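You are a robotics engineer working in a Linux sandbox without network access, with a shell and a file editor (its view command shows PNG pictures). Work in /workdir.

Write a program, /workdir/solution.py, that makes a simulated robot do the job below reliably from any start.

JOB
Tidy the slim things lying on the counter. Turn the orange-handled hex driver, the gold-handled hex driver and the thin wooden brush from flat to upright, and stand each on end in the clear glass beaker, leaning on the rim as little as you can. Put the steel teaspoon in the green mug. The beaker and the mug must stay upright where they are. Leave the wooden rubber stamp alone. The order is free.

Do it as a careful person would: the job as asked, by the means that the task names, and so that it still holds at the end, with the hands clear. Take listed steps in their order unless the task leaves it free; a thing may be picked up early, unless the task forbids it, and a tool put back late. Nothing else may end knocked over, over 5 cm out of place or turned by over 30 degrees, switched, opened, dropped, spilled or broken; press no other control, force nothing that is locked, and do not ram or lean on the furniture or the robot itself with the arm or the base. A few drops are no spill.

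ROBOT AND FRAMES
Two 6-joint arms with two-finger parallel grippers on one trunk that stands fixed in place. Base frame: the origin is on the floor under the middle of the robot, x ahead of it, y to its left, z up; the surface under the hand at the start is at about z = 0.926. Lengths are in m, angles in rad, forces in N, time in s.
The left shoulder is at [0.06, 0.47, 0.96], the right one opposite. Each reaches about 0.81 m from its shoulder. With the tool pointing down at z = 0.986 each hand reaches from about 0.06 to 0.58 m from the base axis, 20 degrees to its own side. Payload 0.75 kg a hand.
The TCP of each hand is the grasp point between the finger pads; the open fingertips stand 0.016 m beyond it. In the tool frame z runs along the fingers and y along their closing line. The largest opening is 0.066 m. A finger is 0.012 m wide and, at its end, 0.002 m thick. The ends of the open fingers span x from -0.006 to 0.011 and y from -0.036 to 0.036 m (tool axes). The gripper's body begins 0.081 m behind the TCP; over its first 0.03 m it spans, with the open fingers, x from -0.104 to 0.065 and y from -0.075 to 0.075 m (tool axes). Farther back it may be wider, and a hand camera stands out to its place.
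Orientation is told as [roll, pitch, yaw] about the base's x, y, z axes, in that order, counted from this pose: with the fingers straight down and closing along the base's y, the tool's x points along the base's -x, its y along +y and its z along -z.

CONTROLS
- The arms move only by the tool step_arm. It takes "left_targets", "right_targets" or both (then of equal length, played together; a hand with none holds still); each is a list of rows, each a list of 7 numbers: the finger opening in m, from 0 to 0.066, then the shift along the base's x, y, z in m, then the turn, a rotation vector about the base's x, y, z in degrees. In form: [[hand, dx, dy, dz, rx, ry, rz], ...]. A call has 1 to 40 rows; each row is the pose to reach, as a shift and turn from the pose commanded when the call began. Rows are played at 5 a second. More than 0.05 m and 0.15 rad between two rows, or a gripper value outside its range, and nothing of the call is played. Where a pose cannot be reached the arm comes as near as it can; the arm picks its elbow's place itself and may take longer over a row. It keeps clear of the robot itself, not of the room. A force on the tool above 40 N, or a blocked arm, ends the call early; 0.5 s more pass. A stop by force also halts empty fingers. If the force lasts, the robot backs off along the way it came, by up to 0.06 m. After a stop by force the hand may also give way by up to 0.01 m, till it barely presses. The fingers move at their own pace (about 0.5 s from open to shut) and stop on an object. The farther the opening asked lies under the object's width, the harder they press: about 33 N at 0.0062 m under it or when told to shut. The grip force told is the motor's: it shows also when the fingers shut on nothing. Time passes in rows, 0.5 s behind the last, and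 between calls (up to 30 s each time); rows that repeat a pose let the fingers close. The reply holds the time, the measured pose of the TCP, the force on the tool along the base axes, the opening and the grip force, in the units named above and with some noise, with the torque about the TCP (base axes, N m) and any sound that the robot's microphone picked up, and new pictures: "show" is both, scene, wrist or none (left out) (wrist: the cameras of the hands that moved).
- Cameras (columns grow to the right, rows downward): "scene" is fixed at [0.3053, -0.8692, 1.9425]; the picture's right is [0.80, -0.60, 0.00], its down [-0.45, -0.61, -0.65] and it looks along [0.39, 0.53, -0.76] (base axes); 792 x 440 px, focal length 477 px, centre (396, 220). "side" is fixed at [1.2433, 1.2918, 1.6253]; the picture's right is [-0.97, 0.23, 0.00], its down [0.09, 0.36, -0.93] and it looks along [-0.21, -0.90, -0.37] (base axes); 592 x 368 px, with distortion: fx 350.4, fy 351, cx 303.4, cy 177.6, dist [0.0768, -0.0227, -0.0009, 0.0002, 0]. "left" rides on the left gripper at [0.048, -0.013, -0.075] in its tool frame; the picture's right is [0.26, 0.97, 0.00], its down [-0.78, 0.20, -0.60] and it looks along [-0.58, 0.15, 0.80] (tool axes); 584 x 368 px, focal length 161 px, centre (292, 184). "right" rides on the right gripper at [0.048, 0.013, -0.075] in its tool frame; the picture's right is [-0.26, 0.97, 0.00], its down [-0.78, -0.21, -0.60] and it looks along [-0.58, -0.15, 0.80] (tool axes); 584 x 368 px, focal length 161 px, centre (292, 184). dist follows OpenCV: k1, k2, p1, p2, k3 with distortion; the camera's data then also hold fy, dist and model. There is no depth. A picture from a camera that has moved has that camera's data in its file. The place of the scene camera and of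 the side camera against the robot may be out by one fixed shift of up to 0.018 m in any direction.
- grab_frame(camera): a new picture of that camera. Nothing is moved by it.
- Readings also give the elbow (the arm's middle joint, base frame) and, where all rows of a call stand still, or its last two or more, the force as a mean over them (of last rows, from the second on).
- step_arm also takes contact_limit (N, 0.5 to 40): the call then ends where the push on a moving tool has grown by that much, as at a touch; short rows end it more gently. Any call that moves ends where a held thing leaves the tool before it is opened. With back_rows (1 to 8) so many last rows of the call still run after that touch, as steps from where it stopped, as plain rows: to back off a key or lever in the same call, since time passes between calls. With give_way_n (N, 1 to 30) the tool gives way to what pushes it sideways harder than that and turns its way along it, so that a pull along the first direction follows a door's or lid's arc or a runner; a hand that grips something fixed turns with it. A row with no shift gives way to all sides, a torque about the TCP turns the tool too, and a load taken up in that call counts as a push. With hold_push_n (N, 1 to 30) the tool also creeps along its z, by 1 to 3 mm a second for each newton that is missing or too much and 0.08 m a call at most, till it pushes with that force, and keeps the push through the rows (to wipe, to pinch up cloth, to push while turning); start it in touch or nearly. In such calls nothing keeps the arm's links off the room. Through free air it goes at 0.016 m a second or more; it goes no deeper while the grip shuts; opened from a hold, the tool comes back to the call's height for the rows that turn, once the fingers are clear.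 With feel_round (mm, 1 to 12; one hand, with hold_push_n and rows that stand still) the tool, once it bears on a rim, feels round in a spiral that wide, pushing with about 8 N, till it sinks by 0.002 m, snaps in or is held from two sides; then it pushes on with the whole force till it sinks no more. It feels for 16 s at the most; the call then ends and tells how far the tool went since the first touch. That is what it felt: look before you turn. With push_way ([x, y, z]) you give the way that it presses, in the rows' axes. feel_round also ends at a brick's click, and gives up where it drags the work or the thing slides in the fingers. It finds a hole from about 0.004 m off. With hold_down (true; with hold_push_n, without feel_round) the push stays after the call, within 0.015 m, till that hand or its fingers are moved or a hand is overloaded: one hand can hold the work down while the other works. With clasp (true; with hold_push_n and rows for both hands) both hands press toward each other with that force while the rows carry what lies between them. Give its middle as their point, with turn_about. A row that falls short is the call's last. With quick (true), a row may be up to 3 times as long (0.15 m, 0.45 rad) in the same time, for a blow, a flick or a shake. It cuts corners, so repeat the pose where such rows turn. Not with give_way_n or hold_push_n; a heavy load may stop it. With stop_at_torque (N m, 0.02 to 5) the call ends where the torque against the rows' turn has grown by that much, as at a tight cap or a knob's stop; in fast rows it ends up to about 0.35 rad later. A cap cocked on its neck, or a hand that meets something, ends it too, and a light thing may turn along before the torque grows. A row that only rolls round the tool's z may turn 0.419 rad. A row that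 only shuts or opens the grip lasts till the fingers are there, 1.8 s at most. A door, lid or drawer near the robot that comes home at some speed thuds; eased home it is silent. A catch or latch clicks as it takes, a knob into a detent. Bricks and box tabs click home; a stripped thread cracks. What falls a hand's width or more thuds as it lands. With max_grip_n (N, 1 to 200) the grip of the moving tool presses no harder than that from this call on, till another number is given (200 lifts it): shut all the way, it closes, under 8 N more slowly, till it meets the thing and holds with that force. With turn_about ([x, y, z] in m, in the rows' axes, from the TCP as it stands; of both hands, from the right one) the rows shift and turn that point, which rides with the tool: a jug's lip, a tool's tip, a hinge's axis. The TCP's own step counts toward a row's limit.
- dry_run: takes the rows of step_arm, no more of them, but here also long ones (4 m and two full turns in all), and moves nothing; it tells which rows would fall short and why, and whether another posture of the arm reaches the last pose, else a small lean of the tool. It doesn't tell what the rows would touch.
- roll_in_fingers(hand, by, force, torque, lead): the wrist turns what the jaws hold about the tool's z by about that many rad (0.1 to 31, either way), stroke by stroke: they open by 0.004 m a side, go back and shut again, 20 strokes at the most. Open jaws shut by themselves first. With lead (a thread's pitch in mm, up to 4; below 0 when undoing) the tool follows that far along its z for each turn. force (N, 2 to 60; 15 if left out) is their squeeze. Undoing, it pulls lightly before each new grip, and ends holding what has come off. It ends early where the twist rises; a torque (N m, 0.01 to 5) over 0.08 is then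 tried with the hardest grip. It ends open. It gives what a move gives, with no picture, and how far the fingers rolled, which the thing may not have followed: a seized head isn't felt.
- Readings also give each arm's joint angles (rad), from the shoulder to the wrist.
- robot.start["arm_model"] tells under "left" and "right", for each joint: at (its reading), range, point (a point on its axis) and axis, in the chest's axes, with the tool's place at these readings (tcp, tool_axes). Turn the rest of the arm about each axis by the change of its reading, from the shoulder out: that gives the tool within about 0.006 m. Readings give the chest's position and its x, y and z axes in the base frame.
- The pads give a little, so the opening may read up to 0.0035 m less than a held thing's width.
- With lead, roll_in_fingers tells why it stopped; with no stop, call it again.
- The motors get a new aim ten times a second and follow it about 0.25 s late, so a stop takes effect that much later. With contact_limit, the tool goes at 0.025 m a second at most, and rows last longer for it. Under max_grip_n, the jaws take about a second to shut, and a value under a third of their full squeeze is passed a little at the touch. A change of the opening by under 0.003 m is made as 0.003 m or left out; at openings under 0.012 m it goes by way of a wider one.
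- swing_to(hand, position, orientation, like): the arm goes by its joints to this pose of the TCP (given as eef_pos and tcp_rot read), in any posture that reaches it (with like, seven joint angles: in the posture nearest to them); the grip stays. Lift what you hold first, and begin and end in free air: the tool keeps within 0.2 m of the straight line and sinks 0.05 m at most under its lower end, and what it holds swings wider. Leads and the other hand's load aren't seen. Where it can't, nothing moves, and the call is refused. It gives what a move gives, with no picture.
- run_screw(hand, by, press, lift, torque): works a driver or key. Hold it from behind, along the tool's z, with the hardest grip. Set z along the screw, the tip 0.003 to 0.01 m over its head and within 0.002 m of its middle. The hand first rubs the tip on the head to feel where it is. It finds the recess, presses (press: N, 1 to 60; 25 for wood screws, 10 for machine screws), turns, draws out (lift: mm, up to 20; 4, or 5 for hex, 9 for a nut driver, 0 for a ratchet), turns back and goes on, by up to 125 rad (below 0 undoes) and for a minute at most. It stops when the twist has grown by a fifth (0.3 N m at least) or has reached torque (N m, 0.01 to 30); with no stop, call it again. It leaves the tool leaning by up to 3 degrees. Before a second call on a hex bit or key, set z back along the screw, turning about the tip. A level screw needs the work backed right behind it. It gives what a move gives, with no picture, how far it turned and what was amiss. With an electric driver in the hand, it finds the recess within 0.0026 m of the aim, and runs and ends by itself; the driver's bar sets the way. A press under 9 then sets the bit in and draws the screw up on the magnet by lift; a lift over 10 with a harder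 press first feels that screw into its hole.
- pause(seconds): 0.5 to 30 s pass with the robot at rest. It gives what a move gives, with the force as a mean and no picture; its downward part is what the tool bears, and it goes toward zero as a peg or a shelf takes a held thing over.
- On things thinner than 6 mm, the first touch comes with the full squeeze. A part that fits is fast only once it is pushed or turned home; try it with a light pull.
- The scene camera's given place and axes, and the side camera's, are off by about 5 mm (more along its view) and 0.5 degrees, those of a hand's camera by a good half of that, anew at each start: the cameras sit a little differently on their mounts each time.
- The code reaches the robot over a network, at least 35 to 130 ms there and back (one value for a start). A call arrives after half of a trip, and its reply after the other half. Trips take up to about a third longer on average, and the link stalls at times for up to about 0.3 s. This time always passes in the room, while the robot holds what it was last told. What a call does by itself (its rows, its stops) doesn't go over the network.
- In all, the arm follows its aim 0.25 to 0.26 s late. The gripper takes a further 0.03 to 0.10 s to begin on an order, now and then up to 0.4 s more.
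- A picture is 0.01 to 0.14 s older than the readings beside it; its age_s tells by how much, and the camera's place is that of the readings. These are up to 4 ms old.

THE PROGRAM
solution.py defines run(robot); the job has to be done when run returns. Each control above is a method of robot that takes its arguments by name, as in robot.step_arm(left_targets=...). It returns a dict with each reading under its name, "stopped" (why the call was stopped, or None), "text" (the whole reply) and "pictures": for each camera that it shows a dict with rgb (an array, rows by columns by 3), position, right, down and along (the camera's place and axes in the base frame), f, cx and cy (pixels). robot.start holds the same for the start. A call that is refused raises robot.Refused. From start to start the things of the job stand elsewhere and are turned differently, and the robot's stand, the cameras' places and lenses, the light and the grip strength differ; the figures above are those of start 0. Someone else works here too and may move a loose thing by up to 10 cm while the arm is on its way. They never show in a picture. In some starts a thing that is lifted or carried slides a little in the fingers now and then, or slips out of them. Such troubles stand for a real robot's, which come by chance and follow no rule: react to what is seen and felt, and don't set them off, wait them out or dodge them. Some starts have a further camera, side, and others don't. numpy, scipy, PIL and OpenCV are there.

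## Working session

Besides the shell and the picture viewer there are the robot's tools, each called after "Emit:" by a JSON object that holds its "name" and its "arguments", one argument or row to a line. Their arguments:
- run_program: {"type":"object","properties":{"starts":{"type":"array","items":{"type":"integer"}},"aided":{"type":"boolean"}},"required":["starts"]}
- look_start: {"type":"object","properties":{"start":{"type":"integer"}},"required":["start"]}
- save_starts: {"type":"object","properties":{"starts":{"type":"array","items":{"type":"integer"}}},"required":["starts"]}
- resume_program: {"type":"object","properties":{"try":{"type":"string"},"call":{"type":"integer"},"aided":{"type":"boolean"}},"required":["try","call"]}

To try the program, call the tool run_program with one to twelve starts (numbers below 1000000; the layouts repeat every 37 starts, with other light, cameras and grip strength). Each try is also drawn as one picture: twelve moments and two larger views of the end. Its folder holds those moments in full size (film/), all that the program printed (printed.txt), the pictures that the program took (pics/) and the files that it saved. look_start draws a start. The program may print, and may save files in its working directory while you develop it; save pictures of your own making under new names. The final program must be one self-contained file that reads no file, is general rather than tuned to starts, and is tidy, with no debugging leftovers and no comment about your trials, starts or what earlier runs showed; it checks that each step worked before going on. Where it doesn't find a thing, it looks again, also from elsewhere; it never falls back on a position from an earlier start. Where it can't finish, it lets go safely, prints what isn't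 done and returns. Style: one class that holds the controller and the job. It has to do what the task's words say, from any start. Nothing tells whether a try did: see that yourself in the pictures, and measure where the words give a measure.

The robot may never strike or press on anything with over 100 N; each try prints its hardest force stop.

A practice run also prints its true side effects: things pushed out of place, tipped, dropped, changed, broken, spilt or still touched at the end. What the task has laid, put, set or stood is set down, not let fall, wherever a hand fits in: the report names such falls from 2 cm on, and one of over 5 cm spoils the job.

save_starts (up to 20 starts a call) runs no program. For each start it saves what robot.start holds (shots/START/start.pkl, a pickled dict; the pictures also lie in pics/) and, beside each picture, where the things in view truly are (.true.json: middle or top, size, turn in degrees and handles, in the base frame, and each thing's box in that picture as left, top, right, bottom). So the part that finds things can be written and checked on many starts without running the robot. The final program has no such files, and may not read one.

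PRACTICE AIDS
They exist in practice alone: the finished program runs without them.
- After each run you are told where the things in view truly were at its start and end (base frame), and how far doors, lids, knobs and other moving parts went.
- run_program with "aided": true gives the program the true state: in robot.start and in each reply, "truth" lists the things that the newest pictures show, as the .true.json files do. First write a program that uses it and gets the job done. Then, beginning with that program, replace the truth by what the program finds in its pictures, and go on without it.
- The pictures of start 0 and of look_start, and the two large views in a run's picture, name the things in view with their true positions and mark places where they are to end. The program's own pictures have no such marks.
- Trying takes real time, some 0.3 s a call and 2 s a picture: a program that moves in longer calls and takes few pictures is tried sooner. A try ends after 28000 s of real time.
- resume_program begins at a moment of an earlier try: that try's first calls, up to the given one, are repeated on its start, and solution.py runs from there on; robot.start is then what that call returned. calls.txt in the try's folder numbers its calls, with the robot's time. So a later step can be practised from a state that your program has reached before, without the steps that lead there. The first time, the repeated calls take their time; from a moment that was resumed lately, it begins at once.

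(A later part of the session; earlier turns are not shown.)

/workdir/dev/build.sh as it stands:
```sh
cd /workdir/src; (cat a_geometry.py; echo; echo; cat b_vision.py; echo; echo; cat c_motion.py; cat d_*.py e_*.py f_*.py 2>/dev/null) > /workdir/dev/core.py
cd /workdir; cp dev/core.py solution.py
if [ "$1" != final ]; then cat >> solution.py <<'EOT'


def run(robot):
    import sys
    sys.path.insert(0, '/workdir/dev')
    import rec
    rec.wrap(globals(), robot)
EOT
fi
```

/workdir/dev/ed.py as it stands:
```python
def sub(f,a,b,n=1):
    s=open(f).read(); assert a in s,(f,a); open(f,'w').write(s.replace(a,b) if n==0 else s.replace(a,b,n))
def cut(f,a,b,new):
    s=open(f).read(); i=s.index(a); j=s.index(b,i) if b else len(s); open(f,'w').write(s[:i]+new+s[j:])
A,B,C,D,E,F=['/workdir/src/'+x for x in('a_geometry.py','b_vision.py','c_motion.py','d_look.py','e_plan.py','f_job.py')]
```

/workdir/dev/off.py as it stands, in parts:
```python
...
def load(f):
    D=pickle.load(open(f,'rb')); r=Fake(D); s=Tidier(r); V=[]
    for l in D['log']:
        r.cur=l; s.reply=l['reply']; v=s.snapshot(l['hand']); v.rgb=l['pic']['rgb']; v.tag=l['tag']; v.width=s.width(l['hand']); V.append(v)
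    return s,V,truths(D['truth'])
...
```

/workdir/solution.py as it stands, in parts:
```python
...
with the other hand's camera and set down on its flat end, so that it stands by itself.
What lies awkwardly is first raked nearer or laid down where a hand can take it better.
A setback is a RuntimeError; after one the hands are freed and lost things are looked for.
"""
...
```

```bash
cd /workdir; cat dev/rec.py | head -120
```

```text
"""development wrapper: logs calls, pictures and internal state"""
import pickle, copy, time, traceback, inspect, sys
import numpy as np
CAP=700; EXTRA=False; SAB=False
def wrap(ns, robot):
    T=ns['Tidier']; log=[]; calls=[]; clock={}; t00=time.time(); out=open('trace.txt','w')
    class Proxy:
        start=robot.start; Refused=robot.Refused
        def __getattr__(self,name):
            def call(**k):
                if len(calls)>=CAP: raise KeyError('cap')
                t0=time.time()
                try: r=getattr(robot,name)(**k); c=clock.setdefault(name,[0,0.]); c[0]+=1; c[1]+=time.time()-t0
                except Exception as e:
                    calls.append((name,k,None,str(e))); raise
                calls.append((name,k,r,None)); return r
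            return call
    def note(*a): print(len(calls),*a,file=out,flush=True)
    def state(s):
        return dict(arms={h:dict(error=a.error.copy(),shift=a.shift.copy(),load=None if not a.load else dict(name=a.load.thing.name,**{k:copy.deepcopy(v) for k,v in vars(a.load).items() if k!='thing'})) for h,a in s.arms.items()},
                    things={n:(t.state,None if t.pose is None else t.pose.copy()) for n,t in s.things.items()},reply={k:v for k,v in s.reply.items() if k!='pictures'})
    class D(T):
        def snapshot(s,hand):
            v=T.snapshot(s,hand); log.append(dict(kind='snap',call=len(calls)-1,hand=hand,where=[f.function for f in inspect.stack(0)[1:4]],**state(s))); v.index=len(log)-1; return v
        def glide(s,hand,tcp,axes=None,**k):
            T.glide(s,hand,tcp,axes,**k); p,R=s.tool(hand)
            note('glide',hand,tcp.round(3),'err',((p-tcp)*1e3).round(1),'' if axes is None else np.degrees(ns['rotation_vector'](R@axes.T)).round(1),'tipz %.1f'%((p+R@ns['FINGERTIP'])[2]*1e3-926),'F',s.reply[hand+'_wrist_force'])
        def grip(s,hand,o):
            T.grip(s,hand,o); p,R=s.tool(hand); note('grip',hand,round(o,4),s.width(hand),'tipz %.1f'%((p+R@ns['FINGERTIP'])[2]*1e3-926))
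        def let_go(s,hand,state):
            L=s.arms[hand].load; k=int(robot.start['pictures']['left']['rgb'].sum())
            if SAB and state=='standing' and L.thing.name==ns['RODS'][k%3] and not hasattr(s,'sab'):
                s.sab=True; tool=ns['frame'](*s.tool(hand)); foot=(tool@L.held)[:3,3]; Z=ns['Z']
                way=ns['level'](ns['heading'](s.things['beaker'].pose[:3,3]-foot)+np.random.default_rng(k).uniform(-0.5,0.5))
                R=ns['turn'](np.cross(Z,way),0.24); note('SABOTAGE',L.thing.name)
                s.glide(hand,foot+R@(tool[:3,3]-foot)+0.001*Z,R@tool[:3,:3],step=0.004)
            T.let_go(s,hand,state)
        def plan_lift(s,rod):
            p=T.plan_lift(s,rod); note('plan_lift',rod.name,np.degrees(ns['lean'](rod)).round(1),p.cost,*([p.hand,p.pinch.along] if np.isfinite(p.cost) else [])); print(len(calls),'lift',rod.name,np.degrees(ns['lean'](rod)).round(1),round(p.cost,1)); return p
        def plan(s,thing):
            p=T.plan(s,thing)
            if np.isfinite(p.cost):
                R=p.pinch.tool[:3,:3]; note('plan',thing.name,p.hand,'%.1f s%.0f p%.0f r%.0f'%(p.cost,p.pinch.along*1e3,np.degrees(np.arcsin(-R[0,2])),np.degrees(np.arctan2(R[1,2],-R[2,2]))),'flip'*int(R[0,0]>0),'shift'*p.shift_first)
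            return p
    for fn in ('locate','measure','inspect'):
        def make(fn):
            def f(s,a,views,*r):
                ok=getattr(T,fn)(s,a,views,*r); t=s.arms[a].load.thing if fn=='measure' else a
                like=np.ravel(getattr(ns['identify'],'log',[]))
                log.append(dict(kind=fn,name=t.name,ok=ok,views=[v.index for v in views],like=like,args=r,**state(s)))
                extra=''
                if fn=='measure':
                    L=s.arms[a].load; g=np.linalg.inv(L.held)@np.r_[ns['FINGERTIP'],1]; extra='tip in thing %s pitch %.1f yaw %.1f'%((g[:3]*1e3).round(1),np.degrees(np.arcsin(-L.held[2,0])),np.degrees(L.held[1,0]))
                    V=s.things[t.shape.vessel]; extra+=' foot %s lean %s'%(((t.pose[:3,3]-V.pose[:3,3])*1e3).round(1),np.degrees(t.pose[:2,0]).round(1))
                elif fn=='inspect' and ok: extra='foot %s lean %s'%(((t.pose[:3,3]-s.things[t.shape.vessel].pose[:3,3])*1e3).round(1),np.degrees(t.pose[:2,0]).round(1))
                elif t.pose is not None: extra='%s %s'%(t.pose[:3,3].round(4),t.pose[:3,0].round(3))
                note('#%d'%(len(log)-1),fn,t.name,bool(ok),np.round(like,2),extra); return ok
            return f
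        setattr(D,fn,make(fn))
    ns['print']=lambda *a:(note('PRINT',*a),print(len(calls),str(' '.join(a))[:150]))
    import os
    if robot.start['time']>1 and os.path.exists('/workdir/dev/resume.txt'):
        name,idx=open('/workdir/dev/resume.txt').read().split(); P=pickle.load(open('/workdir/runs/%s/log.pkl'%name,'rb')); e=P['log'][int(idx)]
        Proxy.start=P['start']; s=D(Proxy()); s.reply=robot.start; s.surveyed=True
        for n,(st,p) in e['things'].items(): s.things[n].state=st; s.things[n].pose=p
        for h,a in e['arms'].items(): s.arms[h].error=a['error']; s.arms[h].shift=a['shift']; s.arms[h].opening=min(0.066,s.width(h))
        first=[x for x in P['log'] if x['kind']=='locate' and x['name']=='spoon' and len(x['views'])>10][0]
        s.footprints=[p for n,(st,q) in first['things'].items() if q is not None for p in ns['placed'](q,np.outer([0,ns['SHAPES'][n].length],[1,0,0]))[:,:2]]
    else: s=D(Proxy())
    try:
        s.work()
        if EXTRA and len(calls)<420:
            old={n:s.things[n].pose.copy() for n in ('beaker','mug')}; note('EXTRA')
            for n in old: s.things[n].state='lost'
            s.persist('extra',s.finish); print('refound',[(n,s.things[n].state,((s.things[n].pose-p)[:2,3]*1e3).round(1).tolist()) for n,p in old.items()])
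    except Exception as e: traceback.print_exc(file=out); print('CRASH',repr(e),traceback.extract_tb(e.__traceback__)[-1][1:3])
    finally:
        log.append(dict(kind='end',**state(s))); out.flush()
        print('leans',[(t.name[:3],t.state[:5],round(float(np.degrees(ns['lean'](t))),1)) for t in s.things.values() if t.shape.length and t.pose is not None])
        import resource; note('clock',{k:(v[0],round(v[1])) for k,v in clock.items()},'wall',round(time.time()-t00),'cpu',round(time.process_time()),'sim',s.reply['time'],'rss',resource.getrusage(0).ru_maxrss>>10,'began',time.strftime('%X',time.localtime(t00)))
        pickle.dump(dict(log=log,calls=calls,start=Proxy.start),open('log.pkl','wb'))
```

```bash
cd /workdir; PYTHONPATH=dev python - <<'EOF'
from ed import *
sub(A, """What lies awkwardly is first raked nearer or laid down where a hand can take it better.
""", """What lies awkwardly is first raked nearer or laid down where a hand can take it better,
and a rod that has come to lean on the rim is lifted out and stood anew.
""")
EOF
sh dev/build.sh final; python -c "
import ast,re
s=open('solution.py').read(); t=ast.parse(s)
print(len(s.splitlines()), max(map(len,s.splitlines())))
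names=[n.name for n in ast.walk(t) if isinstance(n,ast.FunctionDef)]
print('unused',[n for n in set(names) if len(re.findall(r'\b'+n+r'\b',s))<2])
consts=set(re.findall(r'\b[A-Z][A-Z_]{2,}\b',s)); print('unused const',[c for c in consts if len(re.findall(r'\b'+c+r'\b',s))<2])
print([n.name for n in t.body if isinstance(n,ast.ClassDef)])
"; grep -n "open(\|pickle\|truth\|import \|print(" solution.py; grep -n "#" solution.py | cut -c1-130; grep -l CRASH runs/02[3-7]*/printed.txt; tail -5 solution.py; grep -h "swing_to" runs/027_start*/calls.txt | head -3
```

```text
1942 100
unused ['run', '__init__']
unused const ['MORPH_TOPHAT', 'MORPH_CLOSE']
['Tidier']
10:from itertools import groupby
11:from types import SimpleNamespace as Record
13:import cv2
14:import numpy as np
15:from scipy.spatial import Delaunay
16:from scipy.spatial.transform import Rotation
1912:                print(f'{label}: {setback}')
1938:            print(f'Not done: the {thing.name} is {thing.state}, not in the {thing.shape.vessel}.')
22:# The part of the counter that is worked on, as lowest and highest x and y, and its middle.
26:# The arm: lengths, the crank in the upper arm, and the part of each joint's range that is used.
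36:# How far an arm may be from its readings: throughout, and from one posture to the next.
40:# The hand in the tool frame. A finger's y counts from its pad; spheres are x, y, z, radius.
59:STAND_OFF = 0.05      # from where close work begins
60:OVER_RIM = 0.016      # how high a load passes over a vessel's rim
61:SPOT_RADIUS = 0.0165  # how far from the beaker's middle the rods stand
62:EMPTY = 0.0009        # the opening under which shut fingers hold nothing
63:LET_GO = 0.012        # how much the fingers open to let go
64:PRESS = 0.003         # how far below the beaker's floor a rod is aimed, to be sure that it stands
65:RAKE = 0.075          # how far the fingertips draw in what is out of reach
66:SHADOW = 0.007        # how far a shadow reaches around a thing
67:LARGEST_MOVE = 0.12   # how far from its place a thing is first looked for
68:NUDGE = 0.035         # how far a vessel is looked for while a load is in it
69:SAFE_X = 0.40         # from where on a falling thing does not bounce off the counter's front
70:LEANING = 0.17        # the lean from which a rod is stood anew
73:# Geometry
157:# The arms' joints
210:# The things
212:# A thing is 'lying', 'held', 'standing' on its foot or, like the spoon, just 'inside' its vessel.
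213:# It is 'lost' while it has to be looked for, and 'missing' if that was in vain.
214:# A slim thing's origin is its foot, the end it will stand on, and its x runs along it.
215:# Its shape tells what it looks like and how it is handled:
216:#   bars     stripes of one colour: point, direction, half sizes, colour, contrast
217:#   ends     where a stripe stops: point, way out, radius, offset aside, colour, contrast
218:#   spots    points that have a colour, or with a negative weight lack it: point, colour, weight
219:#   seed     a colour to look for, and a point that has it
220:#   loyalty  how much better it has to show elsewhere to be taken as moved
221:#   bulk     what to keep clear of: point, radius, rise
222:#   cover    what hides other things: point, radius
223:#   holds    where it can be pinched: point, width, cost
224:#   hoops    the heights at which a vessel's wall has to be in view to tell its place
225:#   sight    from how far a vessel's place can be told from one view
358:# Finding shapes in pictures
644:    # Readings and calibration
700:    # Room for the arms
832:    # Moving
942:    # Choosing where to look from
1007:    # Seeing
1251:    # Planning
1490:    # Keeping track of things
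1594:    # Handling things
1858:    # The job
runs/023_start68/printed.txt
            print(f'Not done: the {thing.name} is {thing.state}, not in the {thing.shape.vessel}.')


def run(robot):
    Tidier(robot).work()
1 0.9 s swing_to
3 3.9 s swing_to
25 78.1 s swing_to
```

```bash
cd /workdir; grep CRASH runs/023_start68/printed.txt; cp -r src src_028; md5sum solution.py
```

```text
CRASH KeyError('cap') (11, 'call')
f09d1ca34cde95ab8e6d76de66aeed1c  solution.py
```

Emit:
{"name": "run_program", "arguments": {
  "starts": [116,117,118,119,120,121,122,123,124,125,126,127]
}}

```text
start 116: the program ran to its end; ended at 468 s after 246 calls; force stops 0; side effects: none; picture: runs/028_start116/film.png
truly, at the start (base frame, m): hex driver middle [0.53, 0.034, 0.934], turned 167.0 degrees; lab beaker middle [0.611, 0.013, 0.973], turned 94.0 degrees; phone stand middle [1.778, -0.445, 0.936], turned -51.0 degrees; hex driver middle [0.526, 0.3, 0.934], turned -28.0 degrees; lacquer brush middle [0.457, -0.225, 0.931], turned -179.0 degrees; teaspoon middle [0.484, -0.362, 0.933], turned 59.0 degrees; mug middle [0.622, -0.137, 0.973], turned -173.0 degrees
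truly, at the end (base frame, m): hex driver middle [0.626, 0.008, 1.012], turned -150.0 degrees; lab beaker middle [0.611, 0.013, 0.973], turned 94.0 degrees; phone stand middle [1.778, -0.445, 0.936], turned -51.0 degrees; hex driver middle [0.609, 0.031, 1.012], turned -150.0 degrees; lacquer brush middle [0.598, 0.002, 1.01], turned 179.0 degrees; teaspoon middle [0.652, -0.115, 0.998], turned -118.0 degrees; mug middle [0.622, -0.137, 0.973], turned -173.0 degrees
orange driver: it is not where it was

start 117: the program ran to its end; ended at 467 s after 267 calls; force stops 0; side effects: none; picture: runs/028_start117/film.png
truly, at the start (base frame, m): hex driver middle [0.58, 0.165, 0.934], turned 138.0 degrees; lab beaker middle [0.549, -0.005, 0.973], turned -99.0 degrees; phone stand middle [1.846, -0.341, 0.936], turned 135.0 degrees; hex driver middle [0.562, 0.324, 0.934], turned -148.0 degrees; lacquer brush middle [0.538, -0.176, 0.931], turned -169.0 degrees; teaspoon middle [0.584, -0.33, 0.933], turned -152.0 degrees; mug middle [0.673, -0.09, 0.973], turned -7.0 degrees
truly, at the end (base frame, m): hex driver middle [0.564, -0.014, 1.012], turned -116.0 degrees; lab beaker middle [0.549, -0.005, 0.973], turned -99.0 degrees; phone stand middle [1.846, -0.341, 0.936], turned 135.0 degrees; hex driver middle [0.552, 0.008, 1.012], turned -174.0 degrees; lacquer brush middle [0.536, -0.015, 1.009], turned 14.0 degrees; teaspoon middle [0.666, -0.067, 0.998], turned -115.0 degrees; mug middle [0.673, -0.09, 0.973], turned -7.0 degrees
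spoon: it is not where it was

start 118: the program ran to its end; ended at 471 s after 249 calls; force stops 0; side effects: none; picture: runs/028_start118/film.png
truly, at the start (base frame, m): hex driver middle [0.565, 0.106, 0.934], turned 0.0 degrees; lab beaker middle [0.454, -0.01, 0.973], turned 65.0 degrees; phone stand middle [1.86, -0.362, 0.936], turned -2.0 degrees; hex driver middle [0.58, 0.269, 0.934], turned 55.0 degrees; lacquer brush middle [0.559, -0.227, 0.931], turned -173.0 degrees; teaspoon middle [0.494, -0.31, 0.933], turned -36.0 degrees; mug middle [0.603, -0.07, 0.973], turned 83.0 degrees
truly, at the end (base frame, m): hex driver middle [0.475, -0.011, 1.012], turned 109.0 degrees; lab beaker middle [0.454, -0.01, 0.973], turned 65.0 degrees; phone stand middle [1.86, -0.362, 0.936], turned -2.0 degrees; hex driver middle [0.455, 0.006, 1.012], turned -165.0 degrees; lacquer brush middle [0.451, -0.023, 1.01], turned 73.0 degrees; teaspoon middle [0.606, -0.064, 0.998], turned -96.0 degrees; mug middle [0.603, -0.07, 0.973], turned 83.0 degrees
orange driver: it has slipped out of the fingers
gold driver: it is not where it was

start 119: the program ran to its end; ended at 532 s after 309 calls; force stops 0; side effects: none; picture: runs/028_start119/film.png
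truly, at the start (base frame, m): hex driver middle [0.475, 0.149, 0.934], turned -165.0 degrees; lab beaker middle [0.68, 0.102, 0.973], turned 167.0 degrees; phone stand middle [1.953, -0.338, 0.936], turned 170.0 degrees; hex driver middle [0.657, 0.277, 0.934], turned -41.0 degrees; lacquer brush middle [0.512, -0.254, 0.931], turned 115.0 degrees; teaspoon middle [0.643, -0.301, 0.933], turned -172.0 degrees; mug middle [0.712, -0.165, 0.973], turned -20.0 degrees
truly, at the end (base frame, m): hex driver middle [0.679, 0.086, 1.012], turned -145.0 degrees; lab beaker middle [0.68, 0.102, 0.973], turned 167.0 degrees; phone stand middle [1.953, -0.338, 0.936], turned 170.0 degrees; hex driver middle [0.689, 0.111, 1.012], turned -126.0 degrees; lacquer brush middle [0.662, 0.105, 1.01], turned -144.0 degrees; teaspoon middle [0.712, -0.143, 0.998], turned -132.0 degrees; mug middle [0.712, -0.165, 0.973], turned -20.0 degrees

start 120: the program ran to its end; ended at 424 s after 229 calls; force stops 0; side effects: none; picture: runs/028_start120/film.png
truly, at the start (base frame, m): hex driver middle [0.46, 0.146, 0.934], turned 72.0 degrees; lab beaker middle [0.523, 0.047, 0.973], turned 48.0 degrees; phone stand middle [1.825, -0.387, 0.936], turned -79.0 degrees; hex driver middle [0.469, 0.274, 0.934], turned 46.0 degrees; lacquer brush middle [0.584, -0.294, 0.931], turned -97.0 degrees; teaspoon middle [0.486, -0.342, 0.933], turned 49.0 degrees; mug middle [0.466, -0.164, 0.973], turned -134.0 degrees
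truly, at the end (base frame, m): hex driver middle [0.544, 0.047, 1.012], turned -157.0 degrees; lab beaker middle [0.523, 0.047, 0.973], turned 48.0 degrees; phone stand middle [1.825, -0.387, 0.936], turned -79.0 degrees; hex driver middle [0.523, 0.063, 1.012], turned -157.0 degrees; lacquer brush middle [0.518, 0.033, 1.01], turned 102.0 degrees; teaspoon middle [0.498, -0.166, 0.999], turned 145.0 degrees; mug middle [0.466, -0.164, 0.973], turned -134.0 degrees

start 121: the program ran to its end; ended at 692 s after 408 calls; force stops 0; side effects: none; picture: runs/028_start121/film.png
truly, at the start (base frame, m): hex driver middle [0.58, 0.217, 0.934], turned 105.0 degrees; lab beaker middle [0.595, 0.103, 0.973], turned 40.0 degrees; phone stand middle [1.709, -0.335, 0.936], turned 23.0 degrees; hex driver middle [0.495, 0.352, 0.934], turned -26.0 degrees; lacquer brush middle [0.575, -0.125, 0.931], turned -81.0 degrees; teaspoon middle [0.523, -0.274, 0.933], turned -157.0 degrees; mug middle [0.438, 0.011, 0.973], turned 146.0 degrees
truly, at the end (base frame, m): hex driver middle [0.596, 0.088, 1.012], turned -150.0 degrees; lab beaker middle [0.595, 0.103, 0.973], turned 40.0 degrees; phone stand middle [1.709, -0.335, 0.936], turned 23.0 degrees; hex driver middle [0.606, 0.113, 1.012], turned -78.0 degrees; lacquer brush middle [0.579, 0.106, 1.01], turned -106.0 degrees; teaspoon middle [0.447, 0.026, 0.999], turned -88.0 degrees; mug middle [0.438, 0.011, 0.973], turned 146.0 degrees
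gold driver: no way into the beaker
gold driver: it has slipped out of the fingers

start 122: the program ran to its end; ended at 462 s after 259 calls; force stops 0; side effects: none; picture: runs/028_start122/film.png
truly, at the start (base frame, m): hex driver middle [0.381, 0.17, 0.934], turned 90.0 degrees; lab beaker middle [0.406, 0.03, 0.973], turned 180.0 degrees; phone stand middle [1.656, -0.445, 0.936], turned 155.0 degrees; hex driver middle [0.381, 0.25, 0.934], turned 90.0 degrees; lacquer brush middle [0.502, -0.136, 0.931], turned 94.0 degrees; teaspoon middle [0.493, -0.257, 0.933], turned 12.0 degrees; mug middle [0.386, -0.09, 0.973], turned -180.0 degrees
truly, at the end (base frame, m): hex driver middle [0.421, 0.028, 1.012], turned -171.0 degrees; lab beaker middle [0.406, 0.03, 0.973], turned 180.0 degrees; phone stand middle [1.656, -0.445, 0.936], turned 155.0 degrees; hex driver middle [0.403, 0.045, 1.012], turned -165.0 degrees; lacquer brush middle [0.393, 0.017, 1.009], turned 15.0 degrees; teaspoon middle [0.412, -0.067, 0.998], turned -108.0 degrees; mug middle [0.386, -0.09, 0.973], turned 180.0 degrees
truly, parts that move: counter cabinet first top drawer slides from 0 (shut) to 380 (open) mm: 0 at the start, 0 to 0 on the way, 0 at the end
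orange driver: it is not where it was

start 123: the program ran to its end; ended at 571 s after 305 calls; force stops 0; side effects: none; picture: runs/028_start123/film.png
truly, at the start (base frame, m): hex driver middle [0.565, 0.152, 0.934], turned -93.0 degrees; lab beaker middle [0.532, 0.029, 0.973], turned 104.0 degrees; phone stand middle [1.865, -0.327, 0.936], turned 8.0 degrees; hex driver middle [0.576, 0.285, 0.934], turned 63.0 degrees; lacquer brush middle [0.47, -0.243, 0.931], turned 0.0 degrees; teaspoon middle [0.529, -0.427, 0.933], turned 107.0 degrees; mug middle [0.501, -0.162, 0.973], turned 155.0 degrees
truly, at the end (base frame, m): hex driver middle [0.549, 0.025, 1.012], turned -156.0 degrees; lab beaker middle [0.533, 0.029, 0.973], turned 104.0 degrees; phone stand middle [1.865, -0.327, 0.936], turned 8.0 degrees; hex driver middle [0.528, 0.044, 1.012], turned -133.0 degrees; lacquer brush middle [0.523, 0.018, 1.009], turned -49.0 degrees; teaspoon middle [0.525, -0.154, 0.995], turned -118.0 degrees; mug middle [0.501, -0.162, 0.973], turned 155.0 degrees
truly, parts that move: counter cabinet first top drawer slides from 0 (shut) to 380 (open) mm: 0 at the start, 0 to 0 on the way, 0 at the end
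orange driver: it has slipped out of the fingers
spoon: it has slipped out of the fingers

start 124: the program ran to its end; ended at 595 s after 363 calls; force stops 0; side effects: none; picture: runs/028_start124/film.png
truly, at the start (base frame, m): hex driver middle [0.485, 0.109, 0.934], turned 174.0 degrees; lab beaker middle [0.62, 0.071, 0.973], turned 124.0 degrees; phone stand middle [2.028, -0.492, 0.936], turned -64.0 degrees; hex driver middle [0.554, 0.334, 0.934], turned -39.0 degrees; lacquer brush middle [0.584, -0.207, 0.931], turned 170.0 degrees; teaspoon middle [0.639, -0.314, 0.933], turned -104.0 degrees; mug middle [0.531, -0.081, 0.973], turned -35.0 degrees
truly, at the end (base frame, m): hex driver middle [0.61, 0.064, 1.013], turned -154.0 degrees; lab beaker middle [0.608, 0.077, 0.973], turned 126.0 degrees; phone stand middle [2.028, -0.492, 0.936], turned -64.0 degrees; hex driver middle [0.625, 0.087, 1.012], turned -146.0 degrees; lacquer brush middle [0.605, 0.083, 1.008], turned -16.0 degrees; teaspoon middle [0.512, -0.092, 0.996], turned 83.0 degrees; mug middle [0.531, -0.081, 0.973], turned -35.0 degrees
brush: it has slipped out of the fingers

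start 125: the program ran to its end; ended at 458 s after 261 calls; force stops 0; side effects: none; picture: runs/028_start125/film.png
truly, at the start (base frame, m): hex driver middle [0.508, 0.172, 0.934], turned -86.0 degrees; lab beaker middle [0.462, 0.086, 0.973], turned 121.0 degrees; phone stand middle [1.866, -0.365, 0.936], turned -25.0 degrees; hex driver middle [0.493, 0.33, 0.934], turned 15.0 degrees; lacquer brush middle [0.517, -0.198, 0.931], turned 172.0 degrees; teaspoon middle [0.438, -0.363, 0.933], turned -73.0 degrees; mug middle [0.501, -0.073, 0.973], turned 72.0 degrees
truly, at the end (base frame, m): hex driver middle [0.478, 0.085, 1.012], turned -114.0 degrees; lab beaker middle [0.462, 0.086, 0.973], turned 121.0 degrees; phone stand middle [1.866, -0.365, 0.936], turned -25.0 degrees; hex driver middle [0.456, 0.102, 1.012], turned -113.0 degrees; lacquer brush middle [0.455, 0.074, 1.01], turned 37.0 degrees; teaspoon middle [0.493, -0.065, 0.999], turned -76.0 degrees; mug middle [0.501, -0.073, 0.973], turned 72.0 degrees
truly, parts that move: counter cabinet first top drawer slides from 0 (shut) to 380 (open) mm: 0 at the start, 0 to 0 on the way, 0 at the end
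orange driver: it is not where it was

start 126: the program ran to its end; ended at 531 s after 298 calls; force stops 0; side effects: none; picture: runs/028_start126/film.png
truly, at the start (base frame, m): hex driver middle [0.563, 0.086, 0.934], turned -95.0 degrees; lab beaker middle [0.474, -0.019, 0.973], turned -158.0 degrees; phone stand middle [1.795, -0.388, 0.936], turned -2.0 degrees; hex driver middle [0.552, 0.327, 0.934], turned 99.0 degrees; lacquer brush middle [0.45, -0.247, 0.931], turned -166.0 degrees; teaspoon middle [0.494, -0.422, 0.933], turned 88.0 degrees; mug middle [0.615, -0.208, 0.973], turned -68.0 degrees
truly, at the end (base frame, m): hex driver middle [0.49, -0.021, 1.012], turned -67.0 degrees; lab beaker middle [0.474, -0.019, 0.973], turned -158.0 degrees; phone stand middle [1.795, -0.388, 0.936], turned -2.0 degrees; hex driver middle [0.466, -0.006, 1.012], turned -112.0 degrees; lacquer brush middle [0.467, -0.036, 1.01], turned -2.0 degrees; teaspoon middle [0.63, -0.202, 0.999], turned 155.0 degrees; mug middle [0.615, -0.208, 0.973], turned -68.0 degrees
truly, parts that move: counter cabinet first top drawer slides from 0 (shut) to 380 (open) mm: 0 at the start, 0 to 0 on the way, 0 at the end
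orange driver: it has slipped out of the fingers
gold driver: it is not where it was

start 127: the program ran to its end; ended at 533 s after 312 calls; force stops 0; side effects: none; picture: runs/028_start127/film.png
truly, at the start (base frame, m): hex driver middle [0.572, 0.163, 0.934], turned 114.0 degrees; lab beaker middle [0.571, 0.039, 0.973], turned -49.0 degrees; phone stand middle [1.83, -0.525, 0.936], turned -13.0 degrees; hex driver middle [0.566, 0.331, 0.934], turned -34.0 degrees; lacquer brush middle [0.561, -0.191, 0.931], turned -7.0 degrees; teaspoon middle [0.582, -0.321, 0.933], turned -160.0 degrees; mug middle [0.492, -0.09, 0.973], turned 180.0 degrees
truly, at the end (base frame, m): hex driver middle [0.588, 0.034, 1.012], turned -109.0 degrees; lab beaker middle [0.571, 0.039, 0.973], turned -49.0 degrees; phone stand middle [1.83, -0.525, 0.936], turned -13.0 degrees; hex driver middle [0.568, 0.054, 1.012], turned -149.0 degrees; lacquer brush middle [0.563, 0.023, 1.01], turned -3.0 degrees; teaspoon middle [0.531, -0.099, 0.997], turned 161.0 degrees; mug middle [0.492, -0.09, 0.973], turned -180.0 degrees
truly, parts that move: counter cabinet first top drawer slides from 0 (shut) to 380 (open) mm: 0 at the start, 0 to 0 on the way, 0 at the end
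gold driver: it is not where it was
```

```bash
cd /workdir; md5sum solution.py; ls runs | grep 028; ls runs/028_start124 runs/028_start124/film; for d in runs/028_*; do echo "$d: $(cat $d/printed.txt | tr '\n' '|')"; done
```

```text
f09d1ca34cde95ab8e6d76de66aeed1c  solution.py
028_start116
028_start117
028_start118
028_start119
028_start120
028_start121
028_start122
028_start123
028_start124
028_start125
028_start126
028_start127
runs/028_start124:
calls.txt
film
film.png
pics
printed.txt
solution.py

runs/028_start124/film:
00_0s.png
01_28s.png
02_58s.png
03_79s.png
04_118s.png
05_171s.png
06_217s.png
07_270s.png
08_335s.png
09_395s.png
10_496s.png
11_595s.png
runs/028_start116: orange driver: it is not where it was|
runs/028_start117: spoon: it is not where it was|
runs/028_start118: orange driver: it has slipped out of the fingers|gold driver: it is not where it was|
runs/028_start119: 
runs/028_start120: 
runs/028_start121: gold driver: no way into the beaker|gold driver: it has slipped out of the fingers|
runs/028_start122: orange driver: it is not where it was|
runs/028_start123: orange driver: it has slipped out of the fingers|spoon: it has slipped out of the fingers|
runs/028_start124: brush: it has slipped out of the fingers|
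runs/028_start125: orange driver: it is not where it was|
runs/028_start126: orange driver: it has slipped out of the fingers|gold driver: it is not where it was|
runs/028_start127: gold driver: it is not where it was|
```

View /workdir/runs/028_start124/film.png

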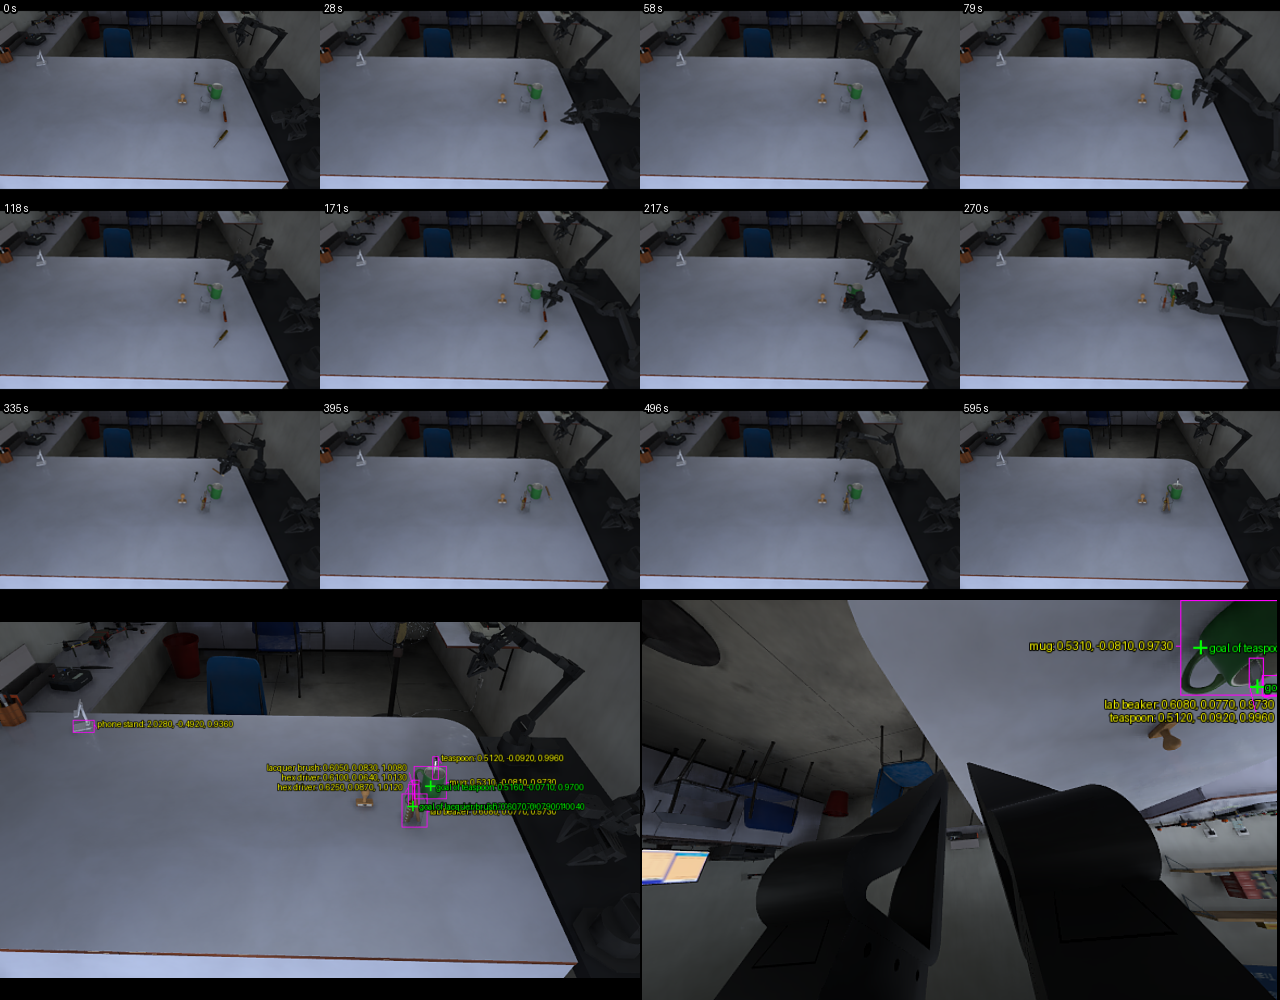

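```bash
cd /workdir; ls runs/028_start124/pics | grep png | wc -l; ls runs/028_start124/pics | grep png | tail -75 | tr '\n' ' '; echo; sed -n 225,345p runs/028_start124/calls.txt | tr '\n' ';' | cut -c1-4000; cat dev/t22.py
```

```text
95
097_right.png 098_left.png 102_right.png 103_left.png 106_right.png 107_left.png 110_right.png 111_left.png 114_right.png 115_left.png 118_right.png 119_left.png 123_right.png 124_left.png 135_left.png 138_left.png 156_right.png 157_left.png 160_right.png 161_left.png 164_right.png 165_left.png 168_right.png 169_left.png 173_right.png 174_left.png 176_right.png 177_left.png 181_right.png 182_left.png 192_right.png 196_right.png 220_right.png 229_right.png 238_left.png 241_left.png 264_right.png 266_right.png 275_left.png 278_left.png 295_right.png 296_left.png 299_right.png 300_left.png 303_right.png 304_left.png 308_right.png 309_left.png 312_right.png 313_left.png 316_right.png 317_left.png 321_right.png 322_left.png 325_right.png 326_left.png 330_right.png 331_left.png 333_right.png 334_left.png 338_right.png 339_left.png 347_right.png 350_right.png 361_right.png 370_right.png 374_right.png 377_right.png 389_left.png 390_right.png 393_left.png 394_right.png 396_left.png 397_right.png 402_left.png 
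225 389.1 s swing_to;226 389.9 s swing_to;227 390.8 s swing_to;228 395.0 s step_arm;229 399.6 s step_arm;230 399.7 s grab_frame;231 407.2 s step_arm;232 407.3 s grab_frame;233 412.4 s step_arm;234 413.4 s step_arm;235 414.6 s step_arm;236 419.2 s step_arm;237 420.1 s swing_to;238 420.9 s swing_to;239 422.1 s step_arm;240 422.1 s grab_frame;241 424.1 s step_arm;242 425.1 s step_arm;243 425.1 s grab_frame;244 426.2 s step_arm;245 427.6 s step_arm;246 428.6 s step_arm;247 429.9 s step_arm;248 430.9 s step_arm;249 432.1 s step_arm;250 434.7 s step_arm;251 436.7 s step_arm;252 437.6 s swing_to;253 438.5 s swing_to;254 439.4 s swing_to;255 440.3 s swing_to;256 441.1 s swing_to;257 446.5 s step_arm;258 450.4 s step_arm;259 450.4 s grab_frame;260 450.6 s grab_frame;261 454.2 s step_arm;262 455.2 s step_arm;263 455.2 s grab_frame;264 455.3 s grab_frame;265 456.7 s swing_to;266 457.4 s swing_to;267 457.5 s grab_frame;268 457.6 s grab_frame;269 458.9 s swing_to;270 459.7 s swing_to;271 460.7 s step_arm;272 460.8 s grab_frame;273 460.9 s grab_frame;274 462.9 s step_arm;275 463.9 s step_arm;276 464.0 s grab_frame;277 464.1 s grab_frame;278 466.7 s step_arm;279 467.6 s step_arm;280 467.7 s grab_frame;281 467.8 s grab_frame;282 469.4 s step_arm;283 470.4 s step_arm;284 470.4 s grab_frame;285 470.5 s grab_frame;286 472.5 s step_arm;287 473.5 s step_arm;288 473.6 s grab_frame;289 473.7 s grab_frame;290 474.8 s swing_to;291 475.8 s step_arm;292 476.8 s step_arm;293 476.8 s grab_frame;294 477.0 s grab_frame;295 478.8 s step_arm;296 478.8 s grab_frame;297 478.9 s grab_frame;298 480.6 s step_arm;299 481.8 s step_arm;300 484.5 s step_arm;301 484.6 s grab_frame;302 484.7 s grab_frame;303 490.2 s step_arm;304 491.4 s step_arm;305 492.6 s step_arm;306 495.6 s step_arm;307 496.4 s swing_to;308 497.8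 s step_arm;309 497.9 s grab_frame;310 499.8 s step_arm;311 500.8 s step_arm;312 500.9 s grab_frame;313 501.9 s step_arm;314 503.5 s step_arm;315 504.5 s step_arm;316 505.8 s step_arm;317 506.8 s step_arm;318 508.0 s step_arm;319 510.6 s step_arm;320 513.5 s step_arm;321 514.4 s swing_to;322 517.9 s step_arm;323 518.0 s grab_frame;324 520.2 s step_arm;325 521.1 s step_arm;326 522.7 s step_arm;327 523.7 s step_arm;328 525.1 s step_arm;329 526.2 s step_arm;330 529.0 s step_arm;331 529.1 s grab_frame;332 530.3 s step_arm;333 531.3 s step_arm;334 538.6 s step_arm;335 538.6 s grab_frame;336 540.5 s step_arm;337 541.5 s step_arm;338 541.6 s grab_frame;339 542.8 s step_arm;340 544.4 s step_arm;341 545.4 s step_arm;342 546.8 s step_arm;343 547.8 s step_arm;344 548.9 s step_arm;345 551.5 s step_arm;
from rp import *
ims=[]; size=int(sys.argv[1])
for x in sys.argv[2:]:
    if '_' in x: r=Run(x); continue
    ims+=r.show(int(x),size,max(1,400//size))[:1]
sheet(ims,'/workdir/dev/a.png',4)
```

```bash
cd /workdir; cat > dev/t35.py <<'EOF'
"""crop the program's own pictures around a point: RUN x y z half names..."""
import sys, json, numpy as np, cv2
run=sys.argv[1]; P=np.array(list(map(float,sys.argv[2:5]))); half=float(sys.argv[5]); ims=[]
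for n in sys.argv[6:]:
    import glob
    f=glob.glob(f'/workdir/runs/{run}/pics/{int(n):03d}_*.png')[0]; im=cv2.imread(f); c=json.load(open(f[:-4]+'.json'))
    d=P-np.array(c['position']); z=d@c['along']; u=c['cx']+c['f']*(d@c['right'])/z; v=c['cy']+c['f']*(d@c['down'])/z
    up=np.array([c['right'][2]-(d@c['right'])/z*c['along'][2],c['down'][2]-(d@c['down'])/z*c['along'][2]]); a=np.degrees(np.arctan2(up[0],-up[1]))
    s=160/(half*c['f']/z); M=cv2.getRotationMatrix2D((u,v),a,s); M[:,2]+=[160-u,160-v]
    o=cv2.warpAffine(im,M,(320,320),flags=cv2.INTER_CUBIC); o=np.clip(o*(200/max(np.percentile(o,90),1)),0,255).astype(np.uint8)
    cv2.putText(o,f.split('/')[-1][:-4],(4,16),0,0.55,(0,0,255),1); ims.append(o)
while len(ims)%4: ims.append(ims[0]*0)
cv2.imwrite('/workdir/dev/a.png',np.vstack([np.hstack(ims[i:i+4]) for i in range(0,len(ims),4)]))
EOF
python dev/t35.py 028_start124 0.614 0.074 1.0 0.13 182 181 296 300 304 309 313 317 322 326 331 334 339 338 389 402
```

```text
(no output)
```

View /workdir/dev/a.png

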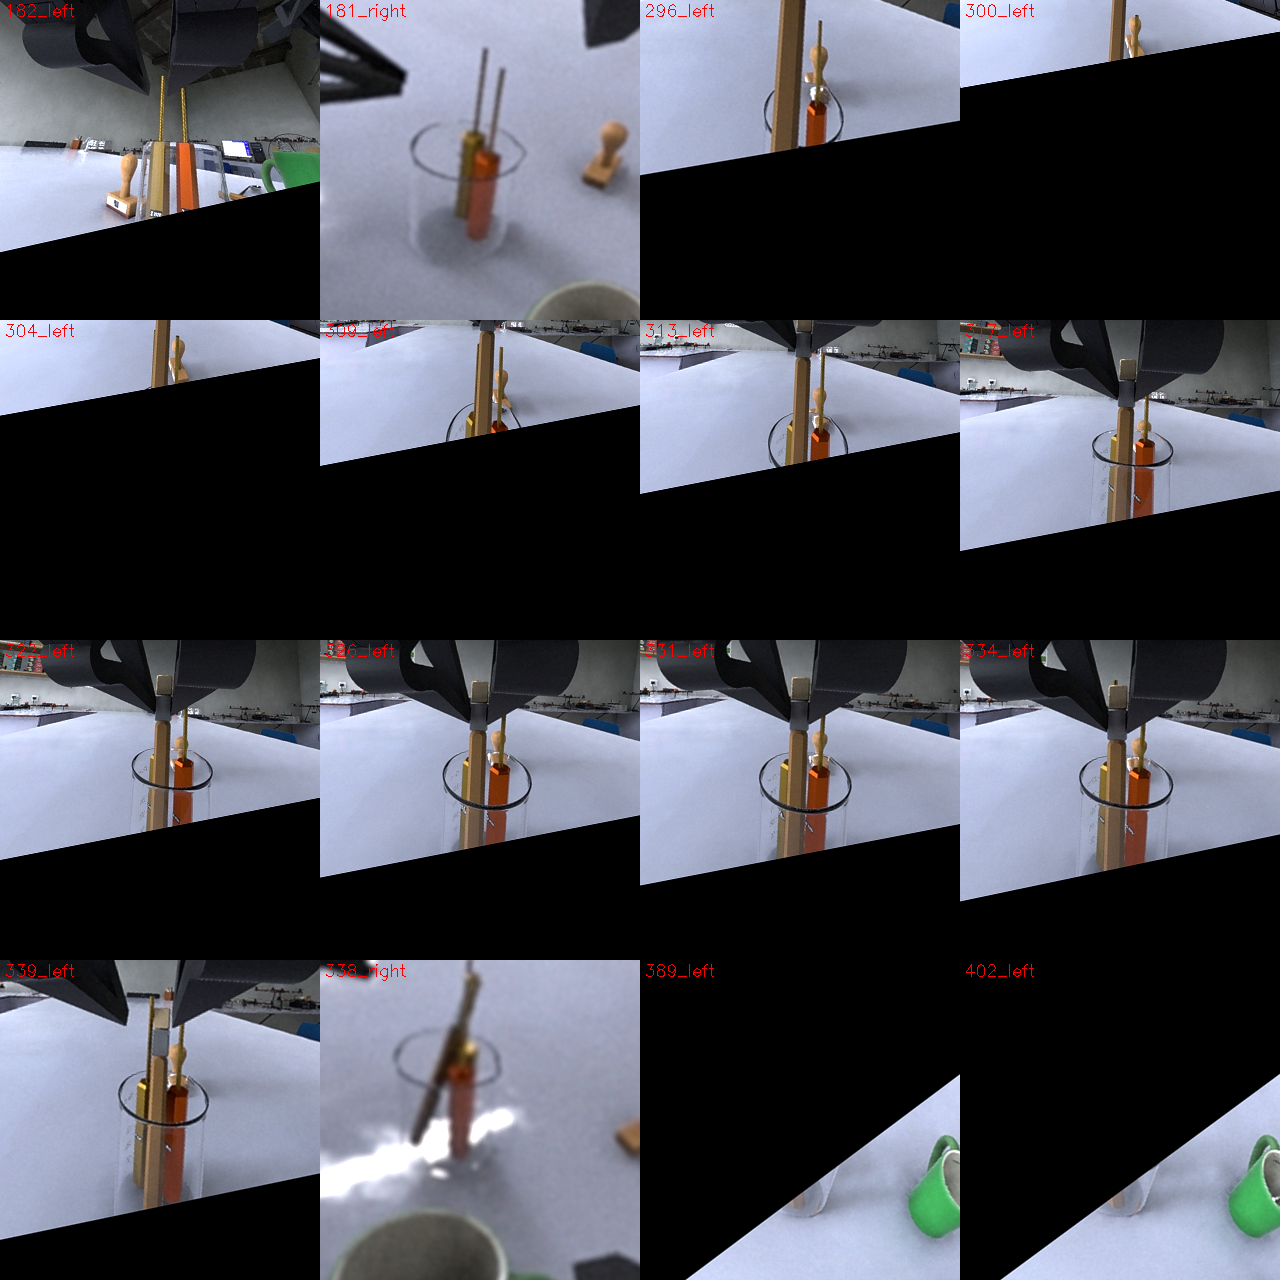

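```bash
cd /workdir; python dev/t35.py 028_start124 0.614 0.074 1.02 0.13 295 299 303 308 312 316 321 325 330 333 338 390 394 397
```

```text
(no output)
```

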